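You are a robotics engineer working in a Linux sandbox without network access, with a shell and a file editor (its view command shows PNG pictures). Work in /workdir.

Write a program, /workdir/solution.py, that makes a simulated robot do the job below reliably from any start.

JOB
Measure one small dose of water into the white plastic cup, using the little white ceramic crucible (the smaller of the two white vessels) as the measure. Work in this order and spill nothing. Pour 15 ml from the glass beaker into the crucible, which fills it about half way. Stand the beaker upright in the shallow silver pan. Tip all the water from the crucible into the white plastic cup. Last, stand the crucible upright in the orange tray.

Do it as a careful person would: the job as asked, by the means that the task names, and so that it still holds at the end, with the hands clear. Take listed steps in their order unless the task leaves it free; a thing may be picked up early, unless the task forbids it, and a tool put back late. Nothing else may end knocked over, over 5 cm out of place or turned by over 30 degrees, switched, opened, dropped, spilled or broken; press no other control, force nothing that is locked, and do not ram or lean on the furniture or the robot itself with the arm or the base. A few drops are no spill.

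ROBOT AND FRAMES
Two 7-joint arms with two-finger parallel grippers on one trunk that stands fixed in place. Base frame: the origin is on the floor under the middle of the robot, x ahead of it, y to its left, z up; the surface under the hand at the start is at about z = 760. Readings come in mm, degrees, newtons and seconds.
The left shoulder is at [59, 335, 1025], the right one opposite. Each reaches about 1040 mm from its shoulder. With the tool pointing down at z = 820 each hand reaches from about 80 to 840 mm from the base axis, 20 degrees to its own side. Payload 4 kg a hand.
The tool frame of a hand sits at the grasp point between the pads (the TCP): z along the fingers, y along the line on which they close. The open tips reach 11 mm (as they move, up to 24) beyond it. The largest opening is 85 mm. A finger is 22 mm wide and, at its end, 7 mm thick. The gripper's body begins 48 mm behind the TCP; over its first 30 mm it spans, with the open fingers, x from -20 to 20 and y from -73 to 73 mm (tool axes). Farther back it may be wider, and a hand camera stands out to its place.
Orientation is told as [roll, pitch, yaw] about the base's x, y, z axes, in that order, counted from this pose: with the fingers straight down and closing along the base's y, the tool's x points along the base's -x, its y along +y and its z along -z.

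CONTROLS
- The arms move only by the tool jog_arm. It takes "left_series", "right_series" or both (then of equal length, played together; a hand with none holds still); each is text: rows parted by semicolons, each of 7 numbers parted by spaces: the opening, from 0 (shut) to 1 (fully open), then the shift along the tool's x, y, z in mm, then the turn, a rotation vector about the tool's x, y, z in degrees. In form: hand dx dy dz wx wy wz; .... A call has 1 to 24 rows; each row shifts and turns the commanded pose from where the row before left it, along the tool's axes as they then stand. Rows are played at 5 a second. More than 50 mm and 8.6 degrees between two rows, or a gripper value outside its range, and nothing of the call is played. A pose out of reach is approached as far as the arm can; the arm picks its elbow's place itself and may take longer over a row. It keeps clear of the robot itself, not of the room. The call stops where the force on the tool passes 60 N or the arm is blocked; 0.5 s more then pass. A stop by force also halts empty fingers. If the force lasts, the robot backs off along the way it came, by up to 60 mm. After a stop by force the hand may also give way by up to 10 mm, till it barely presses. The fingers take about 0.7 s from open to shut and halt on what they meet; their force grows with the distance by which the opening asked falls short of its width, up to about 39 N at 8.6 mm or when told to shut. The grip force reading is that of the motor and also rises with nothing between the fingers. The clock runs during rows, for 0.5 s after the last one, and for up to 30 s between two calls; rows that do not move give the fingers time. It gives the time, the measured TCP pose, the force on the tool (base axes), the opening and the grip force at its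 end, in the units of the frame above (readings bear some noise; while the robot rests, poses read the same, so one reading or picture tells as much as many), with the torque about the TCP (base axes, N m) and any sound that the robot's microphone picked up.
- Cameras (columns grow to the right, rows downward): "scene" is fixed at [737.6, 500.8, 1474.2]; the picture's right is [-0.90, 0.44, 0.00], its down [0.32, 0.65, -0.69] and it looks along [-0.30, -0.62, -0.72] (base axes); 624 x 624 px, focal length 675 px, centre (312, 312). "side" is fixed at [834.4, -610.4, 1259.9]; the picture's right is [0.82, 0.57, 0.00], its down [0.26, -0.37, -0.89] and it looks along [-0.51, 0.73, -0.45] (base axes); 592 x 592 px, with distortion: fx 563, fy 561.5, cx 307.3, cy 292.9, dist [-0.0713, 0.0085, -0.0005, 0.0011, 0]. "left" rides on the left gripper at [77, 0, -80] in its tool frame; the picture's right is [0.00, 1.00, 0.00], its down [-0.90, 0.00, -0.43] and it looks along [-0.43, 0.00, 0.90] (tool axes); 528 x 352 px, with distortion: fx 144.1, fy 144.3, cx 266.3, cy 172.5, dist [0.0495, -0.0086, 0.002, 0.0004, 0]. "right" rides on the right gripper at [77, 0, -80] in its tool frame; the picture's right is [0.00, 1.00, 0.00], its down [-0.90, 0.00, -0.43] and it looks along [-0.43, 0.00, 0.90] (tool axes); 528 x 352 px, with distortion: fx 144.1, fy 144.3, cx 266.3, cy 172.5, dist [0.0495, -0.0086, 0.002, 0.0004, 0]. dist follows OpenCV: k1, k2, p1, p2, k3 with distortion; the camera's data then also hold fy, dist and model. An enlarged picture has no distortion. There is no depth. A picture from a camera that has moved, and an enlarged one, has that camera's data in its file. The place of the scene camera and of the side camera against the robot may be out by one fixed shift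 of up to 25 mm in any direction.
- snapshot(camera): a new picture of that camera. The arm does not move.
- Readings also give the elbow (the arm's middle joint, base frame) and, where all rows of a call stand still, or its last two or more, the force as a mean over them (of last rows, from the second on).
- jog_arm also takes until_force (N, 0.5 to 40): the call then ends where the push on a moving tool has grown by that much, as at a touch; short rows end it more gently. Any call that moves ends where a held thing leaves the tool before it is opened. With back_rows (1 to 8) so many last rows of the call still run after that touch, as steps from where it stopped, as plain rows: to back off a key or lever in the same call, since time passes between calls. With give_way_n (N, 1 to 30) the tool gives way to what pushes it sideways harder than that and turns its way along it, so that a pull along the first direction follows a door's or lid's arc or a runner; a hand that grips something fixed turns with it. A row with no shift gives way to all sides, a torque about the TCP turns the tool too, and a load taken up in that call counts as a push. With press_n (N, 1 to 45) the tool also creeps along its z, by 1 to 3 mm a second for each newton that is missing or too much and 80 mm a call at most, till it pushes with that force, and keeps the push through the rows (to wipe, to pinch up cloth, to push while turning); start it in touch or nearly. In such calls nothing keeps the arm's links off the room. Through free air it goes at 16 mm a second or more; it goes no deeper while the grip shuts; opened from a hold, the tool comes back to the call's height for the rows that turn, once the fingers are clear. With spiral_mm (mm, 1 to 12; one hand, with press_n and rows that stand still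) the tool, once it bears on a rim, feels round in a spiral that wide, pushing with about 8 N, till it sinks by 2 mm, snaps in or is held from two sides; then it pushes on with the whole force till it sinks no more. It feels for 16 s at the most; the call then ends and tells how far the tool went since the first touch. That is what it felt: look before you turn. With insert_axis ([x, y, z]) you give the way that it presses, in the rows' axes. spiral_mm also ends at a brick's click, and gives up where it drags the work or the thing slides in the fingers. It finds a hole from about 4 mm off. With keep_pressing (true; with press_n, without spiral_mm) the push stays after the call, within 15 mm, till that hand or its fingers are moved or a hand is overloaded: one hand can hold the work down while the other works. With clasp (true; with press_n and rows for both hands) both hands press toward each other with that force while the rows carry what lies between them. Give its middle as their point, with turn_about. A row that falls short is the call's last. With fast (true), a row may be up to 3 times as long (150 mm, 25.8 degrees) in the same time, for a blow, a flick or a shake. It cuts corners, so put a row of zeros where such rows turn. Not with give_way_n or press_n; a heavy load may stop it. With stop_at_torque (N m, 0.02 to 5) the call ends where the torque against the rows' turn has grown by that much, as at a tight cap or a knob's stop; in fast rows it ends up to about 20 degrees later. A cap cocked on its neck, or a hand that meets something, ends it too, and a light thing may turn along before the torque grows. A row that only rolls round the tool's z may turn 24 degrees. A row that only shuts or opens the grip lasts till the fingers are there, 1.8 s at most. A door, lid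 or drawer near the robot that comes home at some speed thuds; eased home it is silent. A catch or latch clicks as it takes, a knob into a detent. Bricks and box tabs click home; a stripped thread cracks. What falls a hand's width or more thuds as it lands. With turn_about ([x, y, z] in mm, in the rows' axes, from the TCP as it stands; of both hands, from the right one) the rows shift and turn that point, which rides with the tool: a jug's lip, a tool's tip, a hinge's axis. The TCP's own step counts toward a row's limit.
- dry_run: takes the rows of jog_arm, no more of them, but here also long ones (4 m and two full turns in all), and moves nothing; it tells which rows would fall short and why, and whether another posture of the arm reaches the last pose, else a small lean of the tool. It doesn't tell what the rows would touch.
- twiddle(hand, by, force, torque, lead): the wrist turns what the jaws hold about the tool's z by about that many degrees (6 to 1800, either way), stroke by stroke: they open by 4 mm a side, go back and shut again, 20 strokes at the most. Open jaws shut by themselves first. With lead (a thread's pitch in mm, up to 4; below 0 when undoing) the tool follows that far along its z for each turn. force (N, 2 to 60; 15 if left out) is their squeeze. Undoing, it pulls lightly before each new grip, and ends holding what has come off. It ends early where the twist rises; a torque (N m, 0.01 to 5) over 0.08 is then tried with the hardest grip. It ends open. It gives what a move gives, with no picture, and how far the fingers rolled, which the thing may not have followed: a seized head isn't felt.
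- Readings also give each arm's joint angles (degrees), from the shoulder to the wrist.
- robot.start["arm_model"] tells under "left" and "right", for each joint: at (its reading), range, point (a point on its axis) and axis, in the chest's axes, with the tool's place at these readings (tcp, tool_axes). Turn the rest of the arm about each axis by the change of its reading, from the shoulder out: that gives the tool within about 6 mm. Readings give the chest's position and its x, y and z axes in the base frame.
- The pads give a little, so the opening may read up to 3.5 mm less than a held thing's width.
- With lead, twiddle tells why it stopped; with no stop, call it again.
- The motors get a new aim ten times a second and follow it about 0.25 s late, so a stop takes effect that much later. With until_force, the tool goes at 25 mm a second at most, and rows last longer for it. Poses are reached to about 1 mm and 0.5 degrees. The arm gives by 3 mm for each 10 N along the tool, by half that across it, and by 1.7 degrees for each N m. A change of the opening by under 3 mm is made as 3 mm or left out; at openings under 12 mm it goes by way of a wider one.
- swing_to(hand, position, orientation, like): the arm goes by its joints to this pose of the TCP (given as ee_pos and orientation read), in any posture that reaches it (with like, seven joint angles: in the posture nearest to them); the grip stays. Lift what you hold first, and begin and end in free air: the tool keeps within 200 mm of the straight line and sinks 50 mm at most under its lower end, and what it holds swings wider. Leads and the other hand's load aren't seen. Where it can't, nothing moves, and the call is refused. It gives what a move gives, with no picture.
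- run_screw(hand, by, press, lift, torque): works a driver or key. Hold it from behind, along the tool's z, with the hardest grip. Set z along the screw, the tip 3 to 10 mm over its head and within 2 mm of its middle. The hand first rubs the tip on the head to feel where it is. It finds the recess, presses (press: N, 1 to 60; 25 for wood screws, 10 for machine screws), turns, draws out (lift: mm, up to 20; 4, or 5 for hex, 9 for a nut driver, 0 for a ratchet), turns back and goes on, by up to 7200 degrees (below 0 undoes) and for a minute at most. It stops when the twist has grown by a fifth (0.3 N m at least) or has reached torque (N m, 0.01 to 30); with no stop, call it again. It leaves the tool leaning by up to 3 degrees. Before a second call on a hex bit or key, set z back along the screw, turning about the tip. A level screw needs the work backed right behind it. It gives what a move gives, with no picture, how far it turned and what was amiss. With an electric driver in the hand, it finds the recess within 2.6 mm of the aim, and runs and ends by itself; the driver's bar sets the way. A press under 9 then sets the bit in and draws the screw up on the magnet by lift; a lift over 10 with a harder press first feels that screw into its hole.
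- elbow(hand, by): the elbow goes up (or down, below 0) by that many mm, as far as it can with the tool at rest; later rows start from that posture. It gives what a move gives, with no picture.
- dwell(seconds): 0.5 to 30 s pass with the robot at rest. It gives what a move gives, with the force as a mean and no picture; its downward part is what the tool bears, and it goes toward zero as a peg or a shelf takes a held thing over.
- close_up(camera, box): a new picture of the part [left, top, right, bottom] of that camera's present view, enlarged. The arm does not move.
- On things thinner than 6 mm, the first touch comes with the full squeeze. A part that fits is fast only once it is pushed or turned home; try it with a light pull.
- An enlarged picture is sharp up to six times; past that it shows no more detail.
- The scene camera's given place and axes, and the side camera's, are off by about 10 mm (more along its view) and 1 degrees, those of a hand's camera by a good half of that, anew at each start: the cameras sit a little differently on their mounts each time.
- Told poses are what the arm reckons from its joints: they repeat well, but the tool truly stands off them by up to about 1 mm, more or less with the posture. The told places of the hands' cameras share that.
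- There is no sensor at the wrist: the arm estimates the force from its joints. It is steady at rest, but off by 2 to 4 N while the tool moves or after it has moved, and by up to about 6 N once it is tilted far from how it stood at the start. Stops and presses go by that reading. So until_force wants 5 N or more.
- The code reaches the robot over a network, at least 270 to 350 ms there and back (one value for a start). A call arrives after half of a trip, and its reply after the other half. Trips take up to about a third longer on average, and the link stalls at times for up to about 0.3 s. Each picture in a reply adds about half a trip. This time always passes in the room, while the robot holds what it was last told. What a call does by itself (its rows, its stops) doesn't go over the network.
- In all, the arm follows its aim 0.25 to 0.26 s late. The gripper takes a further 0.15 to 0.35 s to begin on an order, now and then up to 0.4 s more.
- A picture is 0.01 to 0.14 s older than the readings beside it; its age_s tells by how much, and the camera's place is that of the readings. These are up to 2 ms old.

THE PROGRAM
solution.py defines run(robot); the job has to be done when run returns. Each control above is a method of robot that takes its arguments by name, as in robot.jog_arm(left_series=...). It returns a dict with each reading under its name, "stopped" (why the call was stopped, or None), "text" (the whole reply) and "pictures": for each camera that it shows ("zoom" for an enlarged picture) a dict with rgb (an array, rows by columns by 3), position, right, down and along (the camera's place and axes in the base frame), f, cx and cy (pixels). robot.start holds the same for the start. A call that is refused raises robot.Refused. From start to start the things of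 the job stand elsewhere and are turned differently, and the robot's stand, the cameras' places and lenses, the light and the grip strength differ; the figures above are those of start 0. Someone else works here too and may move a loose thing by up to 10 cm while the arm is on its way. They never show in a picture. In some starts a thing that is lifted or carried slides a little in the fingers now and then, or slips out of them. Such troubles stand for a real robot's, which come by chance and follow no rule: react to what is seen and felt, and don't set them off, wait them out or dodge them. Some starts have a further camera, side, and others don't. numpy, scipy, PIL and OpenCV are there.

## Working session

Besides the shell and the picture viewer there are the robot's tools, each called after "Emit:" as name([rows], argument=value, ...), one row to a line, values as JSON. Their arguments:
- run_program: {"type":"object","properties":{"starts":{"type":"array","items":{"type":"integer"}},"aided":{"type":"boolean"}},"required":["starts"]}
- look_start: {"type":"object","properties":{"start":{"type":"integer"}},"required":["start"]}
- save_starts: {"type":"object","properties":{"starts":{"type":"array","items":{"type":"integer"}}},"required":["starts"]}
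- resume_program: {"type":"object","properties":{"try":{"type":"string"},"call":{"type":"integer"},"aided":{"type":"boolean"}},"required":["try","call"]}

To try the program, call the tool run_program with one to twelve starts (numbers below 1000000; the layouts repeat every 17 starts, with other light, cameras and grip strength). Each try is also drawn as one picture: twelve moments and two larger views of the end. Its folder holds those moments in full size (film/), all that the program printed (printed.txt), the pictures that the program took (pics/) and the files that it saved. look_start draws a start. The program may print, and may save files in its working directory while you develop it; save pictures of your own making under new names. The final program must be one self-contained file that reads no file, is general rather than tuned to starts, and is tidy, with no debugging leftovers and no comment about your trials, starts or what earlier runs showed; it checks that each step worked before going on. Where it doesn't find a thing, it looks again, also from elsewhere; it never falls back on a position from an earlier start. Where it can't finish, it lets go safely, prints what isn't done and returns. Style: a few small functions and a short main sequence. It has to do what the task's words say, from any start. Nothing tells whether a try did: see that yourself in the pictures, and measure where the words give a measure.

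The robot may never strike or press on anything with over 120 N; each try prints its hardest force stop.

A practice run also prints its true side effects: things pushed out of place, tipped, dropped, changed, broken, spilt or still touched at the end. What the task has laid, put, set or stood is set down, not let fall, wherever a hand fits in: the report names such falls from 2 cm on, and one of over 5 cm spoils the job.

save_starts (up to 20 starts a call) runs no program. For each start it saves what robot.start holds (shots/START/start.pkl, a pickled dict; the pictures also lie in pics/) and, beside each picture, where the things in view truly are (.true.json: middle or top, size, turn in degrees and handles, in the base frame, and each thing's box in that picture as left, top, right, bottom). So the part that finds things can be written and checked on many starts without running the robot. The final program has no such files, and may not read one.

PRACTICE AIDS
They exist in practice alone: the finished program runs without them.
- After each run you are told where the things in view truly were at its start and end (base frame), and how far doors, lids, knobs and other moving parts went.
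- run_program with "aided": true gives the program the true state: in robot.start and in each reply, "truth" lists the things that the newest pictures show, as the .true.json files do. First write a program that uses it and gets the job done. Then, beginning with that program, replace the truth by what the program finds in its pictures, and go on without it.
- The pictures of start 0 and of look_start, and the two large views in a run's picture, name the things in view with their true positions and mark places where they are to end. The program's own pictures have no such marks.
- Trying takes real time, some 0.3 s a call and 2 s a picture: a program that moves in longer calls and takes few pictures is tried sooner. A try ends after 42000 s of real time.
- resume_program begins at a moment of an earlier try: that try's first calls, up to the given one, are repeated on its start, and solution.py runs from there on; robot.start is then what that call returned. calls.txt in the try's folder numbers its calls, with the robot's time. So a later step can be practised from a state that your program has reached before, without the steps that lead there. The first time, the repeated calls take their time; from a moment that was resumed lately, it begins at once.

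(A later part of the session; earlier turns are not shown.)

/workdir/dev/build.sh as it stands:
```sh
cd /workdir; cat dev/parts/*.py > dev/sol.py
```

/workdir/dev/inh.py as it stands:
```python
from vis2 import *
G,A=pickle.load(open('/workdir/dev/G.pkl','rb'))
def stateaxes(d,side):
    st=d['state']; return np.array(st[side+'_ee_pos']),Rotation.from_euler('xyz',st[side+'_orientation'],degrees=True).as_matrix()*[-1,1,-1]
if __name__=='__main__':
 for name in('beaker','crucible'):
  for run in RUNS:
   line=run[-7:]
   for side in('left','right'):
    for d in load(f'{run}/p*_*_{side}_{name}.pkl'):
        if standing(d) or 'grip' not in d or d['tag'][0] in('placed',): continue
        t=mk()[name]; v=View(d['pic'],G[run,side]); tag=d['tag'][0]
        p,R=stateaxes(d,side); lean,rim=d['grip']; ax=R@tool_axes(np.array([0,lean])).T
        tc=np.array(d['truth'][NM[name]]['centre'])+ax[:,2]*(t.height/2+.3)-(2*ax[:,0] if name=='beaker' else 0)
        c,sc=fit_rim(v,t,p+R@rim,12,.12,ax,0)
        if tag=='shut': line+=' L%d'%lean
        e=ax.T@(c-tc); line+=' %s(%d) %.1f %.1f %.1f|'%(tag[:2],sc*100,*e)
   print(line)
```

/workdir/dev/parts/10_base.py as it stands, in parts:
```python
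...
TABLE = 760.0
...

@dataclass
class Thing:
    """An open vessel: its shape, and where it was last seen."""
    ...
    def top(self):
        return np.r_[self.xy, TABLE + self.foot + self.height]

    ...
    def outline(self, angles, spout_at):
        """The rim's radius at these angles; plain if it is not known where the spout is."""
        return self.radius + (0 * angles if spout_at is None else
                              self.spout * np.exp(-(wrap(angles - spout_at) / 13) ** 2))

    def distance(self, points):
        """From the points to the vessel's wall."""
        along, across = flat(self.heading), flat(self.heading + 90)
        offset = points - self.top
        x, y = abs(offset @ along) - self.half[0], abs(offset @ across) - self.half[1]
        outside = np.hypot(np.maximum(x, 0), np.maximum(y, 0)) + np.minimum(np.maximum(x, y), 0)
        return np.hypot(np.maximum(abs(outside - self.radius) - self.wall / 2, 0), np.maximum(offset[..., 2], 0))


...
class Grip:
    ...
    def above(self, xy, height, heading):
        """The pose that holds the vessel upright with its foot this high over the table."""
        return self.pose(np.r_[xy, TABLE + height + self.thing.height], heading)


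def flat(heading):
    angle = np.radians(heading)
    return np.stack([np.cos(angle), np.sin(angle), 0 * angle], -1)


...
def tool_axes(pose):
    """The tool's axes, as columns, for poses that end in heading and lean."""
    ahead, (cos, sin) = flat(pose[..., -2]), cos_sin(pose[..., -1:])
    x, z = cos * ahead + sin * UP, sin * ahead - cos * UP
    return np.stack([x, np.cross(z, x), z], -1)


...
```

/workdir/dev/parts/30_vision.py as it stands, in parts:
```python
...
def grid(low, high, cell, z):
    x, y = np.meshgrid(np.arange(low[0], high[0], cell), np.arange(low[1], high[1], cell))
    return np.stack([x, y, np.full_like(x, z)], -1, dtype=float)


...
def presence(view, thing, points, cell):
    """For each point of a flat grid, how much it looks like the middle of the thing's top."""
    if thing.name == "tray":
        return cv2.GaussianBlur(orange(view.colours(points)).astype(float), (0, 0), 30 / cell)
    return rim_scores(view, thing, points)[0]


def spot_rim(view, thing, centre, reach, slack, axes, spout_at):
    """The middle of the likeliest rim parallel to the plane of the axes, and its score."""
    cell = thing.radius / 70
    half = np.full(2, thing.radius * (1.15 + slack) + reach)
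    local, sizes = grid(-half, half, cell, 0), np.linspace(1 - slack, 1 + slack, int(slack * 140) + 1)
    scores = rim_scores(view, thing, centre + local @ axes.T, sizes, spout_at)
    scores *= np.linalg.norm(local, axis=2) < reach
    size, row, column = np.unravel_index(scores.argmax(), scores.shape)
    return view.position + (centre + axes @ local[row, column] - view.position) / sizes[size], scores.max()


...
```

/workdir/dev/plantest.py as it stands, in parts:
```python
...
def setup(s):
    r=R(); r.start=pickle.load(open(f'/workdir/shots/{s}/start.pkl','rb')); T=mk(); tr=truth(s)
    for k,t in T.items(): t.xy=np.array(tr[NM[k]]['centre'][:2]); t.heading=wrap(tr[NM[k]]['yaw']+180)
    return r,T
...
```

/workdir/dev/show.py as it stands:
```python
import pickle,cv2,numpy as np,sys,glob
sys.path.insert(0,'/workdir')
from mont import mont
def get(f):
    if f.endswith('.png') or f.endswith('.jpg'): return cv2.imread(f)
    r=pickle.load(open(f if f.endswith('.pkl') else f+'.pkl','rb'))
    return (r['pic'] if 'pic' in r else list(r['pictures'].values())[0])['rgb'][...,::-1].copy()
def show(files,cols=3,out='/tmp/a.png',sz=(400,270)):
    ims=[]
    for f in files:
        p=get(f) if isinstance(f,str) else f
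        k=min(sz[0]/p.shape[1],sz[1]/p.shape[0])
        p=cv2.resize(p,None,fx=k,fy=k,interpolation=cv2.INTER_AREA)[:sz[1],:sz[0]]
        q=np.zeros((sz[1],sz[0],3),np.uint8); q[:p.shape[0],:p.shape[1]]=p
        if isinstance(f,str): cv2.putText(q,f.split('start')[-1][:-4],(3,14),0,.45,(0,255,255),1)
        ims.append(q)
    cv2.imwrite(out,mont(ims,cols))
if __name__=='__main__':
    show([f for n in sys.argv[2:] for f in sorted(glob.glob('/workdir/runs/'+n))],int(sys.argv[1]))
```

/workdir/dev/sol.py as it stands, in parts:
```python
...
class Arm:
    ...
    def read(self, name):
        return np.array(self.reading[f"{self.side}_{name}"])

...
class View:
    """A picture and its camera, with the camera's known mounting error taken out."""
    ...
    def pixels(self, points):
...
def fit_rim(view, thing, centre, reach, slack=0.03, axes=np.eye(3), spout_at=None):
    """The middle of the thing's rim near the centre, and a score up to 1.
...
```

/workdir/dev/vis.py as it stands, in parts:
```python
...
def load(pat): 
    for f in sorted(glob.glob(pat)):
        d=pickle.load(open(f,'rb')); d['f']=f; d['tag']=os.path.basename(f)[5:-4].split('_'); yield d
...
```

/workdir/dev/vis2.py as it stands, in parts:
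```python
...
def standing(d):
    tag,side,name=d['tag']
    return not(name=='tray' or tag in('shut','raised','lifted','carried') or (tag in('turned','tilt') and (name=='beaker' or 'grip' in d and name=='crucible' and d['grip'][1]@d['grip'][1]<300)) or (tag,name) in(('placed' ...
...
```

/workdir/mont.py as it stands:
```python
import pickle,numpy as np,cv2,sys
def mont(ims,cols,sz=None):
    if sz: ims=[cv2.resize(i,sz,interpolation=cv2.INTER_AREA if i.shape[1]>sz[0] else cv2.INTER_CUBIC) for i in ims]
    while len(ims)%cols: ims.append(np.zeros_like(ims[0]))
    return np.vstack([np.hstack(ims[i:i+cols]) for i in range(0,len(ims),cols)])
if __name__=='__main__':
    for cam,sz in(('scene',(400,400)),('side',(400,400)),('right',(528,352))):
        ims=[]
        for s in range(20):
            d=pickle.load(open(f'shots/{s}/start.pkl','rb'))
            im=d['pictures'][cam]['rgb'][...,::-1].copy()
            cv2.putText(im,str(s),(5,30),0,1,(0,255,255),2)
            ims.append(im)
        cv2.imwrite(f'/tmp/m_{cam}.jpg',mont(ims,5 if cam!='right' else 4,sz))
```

```bash
cd /workdir/dev; cat > ov3.py <<'EOF'
from inh import *
from show import show
ims=[]
for pat in sys.argv[1:]:
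  for d in load('/workdir/runs/'+pat):
    side,name=d['tag'][1:]; run=os.path.dirname(d['f']); t=mk()[name]; v=View(d['pic'],G[run,side])
    p,R=stateaxes(d,side); lean,rim=d['grip']; ax=R@tool_axes(np.array([0,lean])).T
    tc=np.array(d['truth'][NM[name]]['centre'])+ax[:,2]*(t.height/2+.3)-(2*ax[:,0] if name=='beaker' else 0)
    c,sc=fit_rim(v,t,p+R@rim,12,.12,ax,0); im=cv2.resize(d['pic']['rgb'][...,::-1],None,fx=1.5,fy=1.5)
    for cc,col in((c,(0,0,255)),(tc,(0,255,0))):
        for u in v.pixels(cc+(t.outline(ANGLES,0)[:,None]*AROUND@ax.T)[::4]): cv2.circle(im,tuple(np.round(u*1.5+.25).astype(int)),1,col,-1)
    ims.append(im)
show(ims,2,sz=(792,528))
EOF
python3 ov3.py '010_start4/p*_shut_right_beaker.pkl' '010_start6/p*_turned_right_beaker.pkl'
```

```text
(no output)
```

View /tmp/a.png

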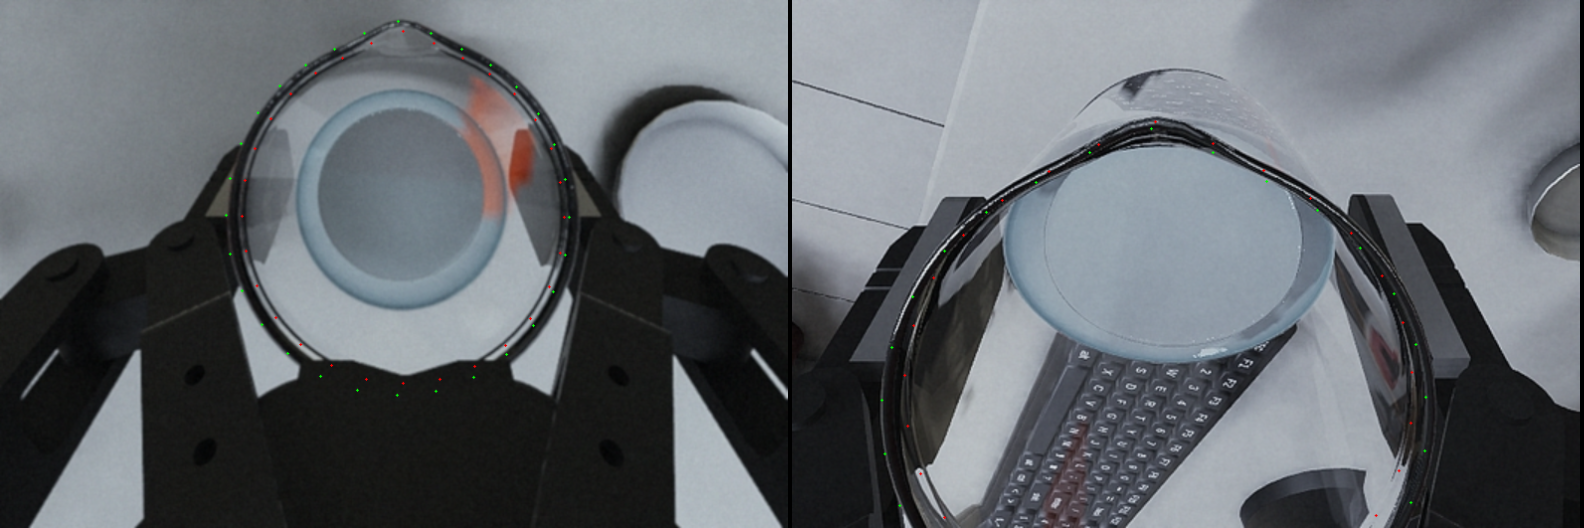

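```bash
cd /workdir; sed -i 's|    size, row, column = np.unravel_index(scores.argmax(), scores.shape)|    size, row, column = np.unravel_index((scores * sizes[:, None, None] ** OUT[0]).argmax(), scores.shape)|; s|^def spot_rim|OUT=[0]\ndef spot_rim|' dev/parts/30_vision.py; sh dev/build.sh; cd dev; cat > inh2.py <<'EOF'
from inh import *
D=[]
for run in RUNS:
  for side in('left','right'):
    for d in load(f'{run}/p*_*_{side}_*.pkl'):
        name=d['tag'][2]
        if name=='tray': continue
        v=View(d['pic'],G[run,side])
        if standing(d): t=tru(d,name); D.append((name+(' tour' if d['tag'][0][:4]=='tour' else ' stand'),v,t,t.top,(t.top,14,.06,np.eye(3),t.heading),d['f']))
        elif 'grip' in d and d['tag'][0]!='placed' and name in('beaker','crucible'):
            t=mk()[name]; p,R=stateaxes(d,side); lean,rim=d['grip']; ax=R@tool_axes(np.array([0,lean])).T
            tc=np.array(d['truth'][NM[name]]['centre'])+ax[:,2]*(t.height/2+.3)-(2*ax[:,0] if name=='beaker' else 0)
            if np.linalg.norm(tc-p-R@rim)<7: D.append((name+' hand',v,t,tc,(p+R@rim,12,.12,ax,0),d['f']))
for k in (0,2,4,6):
    OUT[0]=k; o=defaultdict(list)
    for kind,v,t,tc,a,f in D:
        c,sc=fit_rim(v,t,*a)
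        if sc>.25: o[kind].append((np.linalg.norm(c-v.position)/np.linalg.norm(tc-v.position)-1)*100)
    print(k,*['%s %s'%(kk,np.percentile(x,[0,10,50,90,100])) for kk,x in sorted(o.items()) if kk[:3] in('bea','cru') or 'tour' in kk],sep='\n   ')
EOF
python3 inh2.py
```

```text
0
   beaker hand [-1.4 -0.3  0.7  4.   6.4]
   beaker stand [-1.5  0.6  1.1  1.7  4.3]
   beaker tour [-2.8 -1.8 -0.5  0.5  1.9]
   crucible hand [-1.8 -1.4 -0.5  0.3  2.9]
   crucible stand [-1.5 -0.9 -0.3  1.   6.6]
   crucible tour [-0.5 -0.3  0.1  5.3  8. ]
   cup tour [-0.9 -0.5  0.5  1.3  1.6]
   pan tour [-1.3 -0.2  0.1  0.7  1.7]
2
   beaker hand [-1.4 -0.7  0.6  1.4  1.7]
   beaker stand [-1.5  0.6  1.1  1.7  2. ]
   beaker tour [-2.8 -1.9 -0.6  0.1  0.5]
   crucible hand [-1.8 -1.4 -0.5  0.3  1.7]
   crucible stand [-1.5 -0.9 -0.3  0.6  6.6]
   crucible tour [-6.5 -0.6 -0.1  1.2  2.9]
   cup tour [-0.9 -0.3  0.5  1.3  1.6]
   pan tour [-1.3 -0.2  0.1  0.7  1.7]
4
   beaker hand [-13.1  -4.3   0.4   1.2   1.7]
   beaker stand [-1.5  0.6  1.1  1.7  2. ]
   beaker tour [-2.9 -2.7 -1.5 -0.1  0.5]
   crucible hand [-4.6 -1.6 -0.5  0.3  1.7]
   crucible stand [-4.5 -1.  -0.3  0.5  1.7]
   crucible tour [-7.  -6.5 -0.3  1.2  2.9]
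   cup tour [-0.9 -0.3  0.5  1.3  1.6]
   pan tour [-5.7 -0.3  0.   0.7  1.7]
6
   beaker hand [-15.2 -13.1  -4.8   1.    1.6]
   beaker stand [-2.9 -1.5  0.8  1.7  2. ]
   beaker tour [-5.2 -3.  -2.3 -0.2  0.5]
   crucible hand [-10.6 -10.   -1.6  -0.2   1.4]
   crucible stand [-4.7 -4.  -0.4  0.5  1.7]
   crucible tour [-7.2 -6.9 -4.2  0.2  1.7]
   cup tour [-0.9 -0.3  0.5  1.1  1.6]
   pan tour [-5.7 -4.8  0.   0.7  1.7]
```

```bash
cd /workdir; python3 - <<'EOF'
p='dev/parts/30_vision.py'; s=open(p).read()
s=s.replace('OUT=[0]\n','').replace('''    scores *= np.linalg.norm(local, axis=2) < reach
    size, row, column = np.unravel_index((scores * sizes[:, None, None] ** OUT[0]).argmax(), scores.shape)
''','''    scores *= np.linalg.norm(local, axis=2) < reach
    outermost = scores * sizes[:, None, None] ** 2      # there are lesser rings inside a rim
    size, row, column = np.unravel_index(outermost.argmax(), scores.shape)
''')
open(p,'w').write(s)
p='dev/parts/10_base.py'; s=open(p).read()
old=s[s.index('    def distance(self, points):'):s.index('@dataclass\nclass Grip')]
new='''    def outside(self, points):
        """How far outside the rim the points lie, seen from above."""
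        offset = points - self.top
        x, y = (abs(offset @ flat(self.heading + turn)) - half for turn, half in zip((0, 90), self.half))
        return np.hypot(np.maximum(x, 0), np.maximum(y, 0)) + np.minimum(np.maximum(x, y), 0) - self.radius

    def distance(self, points):
        """From the points to the wall."""
        return np.hypot(np.maximum(abs(self.outside(points)) - self.wall / 2, 0),
                        np.maximum(points[..., 2] - self.top[2], 0))


'''
s=s.replace(old,new); open(p,'w').write(s)
EOF
sh dev/build.sh; cd dev; cat > coarse2.py <<'EOF'
from vis import *
def votes(views,t,ns,sig=3):
    pts=grid((300,-370),(870,380),2.,TABLE+t.height)
    return pts,[cv2.GaussianBlur(cv2.dilate(presence(v,t,pts,2.),cv2.getStructuringElement(cv2.MORPH_ELLIPSE,(2*n+1,)*2)),(0,0),sig) for v,n in zip(views,ns)]
def test(views,ns,T,label,allothers=False,comb=lambda M:np.sum(M,0)):
    line=label; done=[]; worst=9
    for k in ('tray','beaker','pan','cup','crucible'):
        t=T[k]; pts,M=votes(views,t,ns); m=comb(np.array(M))
        for o in (done if not allothers else [o for o in T.values() if o is not t]): m[o.outside(pts)<t.radius]=-9
        d=np.linalg.norm(pts[...,:2]-t.xy,axis=2); near=d<25; i=np.where(near,m,-9).argmax(); done.append(t)
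        line+=' | %s %.2f %.2f e%2d%s'%(k[:3],m.flat[i],m[d>40].max(),d.flat[i],'*' if m.flat[i]<m[d>25].max() else ' '); worst=min(worst,m.flat[i]/m[d>40].max())
    return line,worst
if __name__=='__main__':
  for s in sorted(int(f.split('/')[-1]) for f in glob.glob('/workdir/shots/*')):
    r,T=setup(s); P=r.start['pictures']; l,w=test([View(p) for p in P.values()],[12 if k in('scene','side') else 8 for k in P],T,'%2d %d'%(s,len(P)))
    if w<1.3 or '*' in l: print(l)
EOF
python3 coarse2.py
```

```text
 0 4 | tra 2.52 2.44 e17  | bea 2.11 1.17 e 3  | pan 2.50 1.22 e 4  | cup 2.33 1.43 e 3  | cru 1.83 1.03 e 2 
 1 4 | tra 3.09 2.95 e17  | bea 2.02 0.97 e 2  | pan 2.10 0.94 e 7  | cup 1.78 1.04 e 6  | cru 1.51 0.95 e 7 
 2 4 | tra 3.21 3.01 e18  | bea 1.89 1.24 e15  | pan 1.65 1.40 e19  | cup 2.22 1.48 e12  | cru 1.71 1.42 e19 
 3 4 | tra 3.10 2.82 e 5  | bea 1.73 0.99 e 5  | pan 1.63 1.20 e 9  | cup 2.14 1.11 e 2  | cru 1.85 1.14 e 2 
 4 4 | tra 3.15 2.97 e 3  | bea 1.87 1.00 e 8  | pan 2.42 1.28 e10  | cup 2.72 1.15 e 4  | cru 2.06 1.21 e 7 
 5 4 | tra 3.24 3.08 e 9  | bea 1.60 0.85 e11  | pan 1.70 1.07 e10  | cup 2.06 0.94 e 3  | cru 1.68 1.01 e 3 
 6 4 | tra 2.69 2.74 e24* | bea 1.57 1.08 e 7  | pan 1.67 0.96 e10  | cup 1.39 1.08 e 2  | cru 1.38 0.97 e 8 
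 7 4 | tra 3.09 2.95 e 8  | bea 2.00 1.25 e 4  | pan 2.08 1.52 e 8  | cup 2.32 1.12 e 9  | cru 1.84 1.28 e 8 
 8 4 | tra 2.95 2.80 e12  | bea 1.70 1.10 e10  | pan 1.96 1.04 e 5  | cup 1.98 1.28 e 1  | cru 1.54 1.14 e 7 
 9 4 | tra 2.42 2.44 e24* | bea 1.60 0.95 e 3  | pan 1.92 1.18 e 1  | cup 2.13 1.08 e 0  | cru 1.56 1.05 e 1 
10 4 | tra 2.73 2.66 e24  | bea 2.10 0.95 e 4  | pan 1.90 1.27 e10  | cup 2.13 1.01 e14  | cru 1.51 0.95 e 8 
11 4 | tra 2.55 2.51 e24* | bea 2.34 1.02 e 5  | pan 2.35 1.23 e 7  | cup 2.34 1.01 e 6  | cru 1.67 1.01 e 7 
12 4 | tra 3.11 2.94 e 6  | bea 1.92 1.02 e 7  | pan 2.31 1.04 e 3  | cup 2.15 1.03 e 1  | cru 1.83 1.10 e 4 
13 4 | tra 2.92 2.75 e13  | bea 2.00 1.26 e 9  | pan 2.02 1.43 e10  | cup 2.14 1.05 e 4  | cru 1.68 1.06 e 5 
14 4 | tra 3.07 2.94 e12  | bea 2.17 1.04 e 6  | pan 2.25 1.11 e 5  | cup 2.27 1.10 e 5  | cru 1.62 1.40 e 5 
15 4 | tra 3.06 2.85 e 5  | bea 1.62 1.25 e11  | pan 1.75 0.97 e 8  | cup 2.29 1.05 e10  | cru 1.94 1.08 e 7 
16 4 | tra 3.01 2.86 e 7  | bea 1.28 1.09 e11  | pan 2.21 1.09 e 5  | cup 2.17 1.12 e 6  | cru 1.78 1.21 e 8 
17 4 | tra 2.60 2.57 e24* | bea 2.03 0.94 e 1  | pan 2.38 1.08 e 5  | cup 2.10 0.92 e12  | cru 1.63 0.99 e10 
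18 4 | tra 3.11 2.96 e 8  | bea 2.11 1.29 e 8  | pan 2.21 1.55 e 5  | cup 2.06 1.13 e 5  | cru 1.71 1.41 e 7 
19 4 | tra 3.00 2.87 e15  | bea 1.87 1.04 e 5  | pan 2.39 1.25 e 5  | cup 2.07 1.12 e 2  | cru 1.71 1.29 e 9 
20 4 | tra 3.18 3.05 e21  | bea 1.99 1.03 e 8  | pan 1.93 1.55 e18  | cup 2.22 1.19 e 8  | cru 1.69 1.03 e 7 
21 4 | tra 2.77 2.43 e 8  | bea 1.70 1.07 e 2  | pan 1.64 0.86 e 4  | cup 1.85 0.92 e 6  | cru 1.54 1.18 e16 
22 4 | tra 2.28 2.34 e24* | bea 1.55 1.06 e 8  | pan 1.30 1.33 e24* | cup 1.58 1.13 e16  | cru 1.21 1.08 e 9 
23 4 | tra 3.11 2.98 e13  | bea 1.90 1.09 e13  | pan 2.11 1.34 e14  | cup 2.38 1.01 e 8  | cru 1.68 1.21 e10 
24 4 | tra 3.02 2.90 e14  | bea 1.98 1.34 e 6  | pan 2.21 1.36 e 5  | cup 2.52 1.54 e 9  | cru 1.66 1.32 e 7 
25 4 | tra 3.08 3.02 e20  | bea 1.68 0.99 e12  | pan 2.10 1.32 e10  | cup 2.20 1.25 e11  | cru 1.59 1.16 e11 
26 4 | tra 2.79 2.75 e24* | bea 2.16 1.17 e 3  | pan 2.02 1.17 e 3  | cup 2.75 1.01 e 2  | cru 1.61 1.12 e 1 
27 4 | tra 3.21 3.03 e15  | bea 1.87 1.08 e11  | pan 1.60 1.07 e12  | cup 2.29 0.92 e15  | cru 1.67 1.05 e12 
28 4 | tra 3.01 2.95 e16  | bea 2.05 1.05 e 6  | pan 2.26 1.19 e 8  | cup 2.27 1.08 e 2  | cru 1.75 0.96 e 4 
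29 4 | tra 3.04 2.97 e18  | bea 2.00 1.29 e 8  | pan 2.12 1.55 e14  | cup 2.20 1.06 e 5  | cru 1.69 1.28 e 5 
30 4 | tra 3.05 2.96 e20  | bea 2.32 1.36 e 7  | pan 2.24 1.38 e12  | cup 2.49 1.31 e11  | cru 1.94 1.09 e 8 
31 4 | tra 2.89 2.73 e14  | bea 1.75 1.17 e 5  | pan 1.71 1.38 e13  | cup 1.60 1.20 e 4  | cru 1.44 1.16 e 5 
32 4 | tra 3.03 2.90 e10  | bea 1.61 1.06 e 2  | pan 2.12 1.53 e 2  | cup 2.20 0.95 e 4  | cru 1.65 1.17 e 3 
33 4 | tra 3.08 2.91 e 9  | bea 1.81 1.10 e 6  | pan 2.31 1.22 e 3  | cup 2.25 0.96 e 5  | cru 1.80 1.11 e 6 
35 4 | tra 3.06 2.86 e 7  | bea 2.05 1.02 e 4  | pan 2.52 1.07 e 1  | cup 2.30 0.89 e 2  | cru 1.90 1.16 e 5 
36 4 | tra 2.89 2.71 e15  | bea 1.70 1.16 e 4  | pan 1.67 1.25 e21  | cup 1.70 1.11 e10  | cru 1.35 1.17 e12 
37 4 | tra 3.22 3.04 e11  | bea 2.21 1.04 e 2  | pan 1.95 1.04 e 5  | cup 2.24 0.93 e 0  | cru 1.84 1.12 e 2 
38 4 | tra 2.79 2.56 e 5  | bea 1.99 0.95 e 2  | pan 2.24 0.90 e 3  | cup 2.52 1.00 e 4  | cru 1.98 1.12 e 1 
39 4 | tra 3.16 3.05 e16  | bea 1.76 1.15 e11  | pan 1.87 1.30 e17  | cup 2.26 1.07 e 5  | cru 1.71 1.12 e 7 
40 4 | tra 3.06 2.90 e10  | bea 2.10 1.08 e 4  | pan 2.56 1.20 e 8  | cup 2.65 1.11 e 2  | cru 1.74 1.13 e 6 
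```

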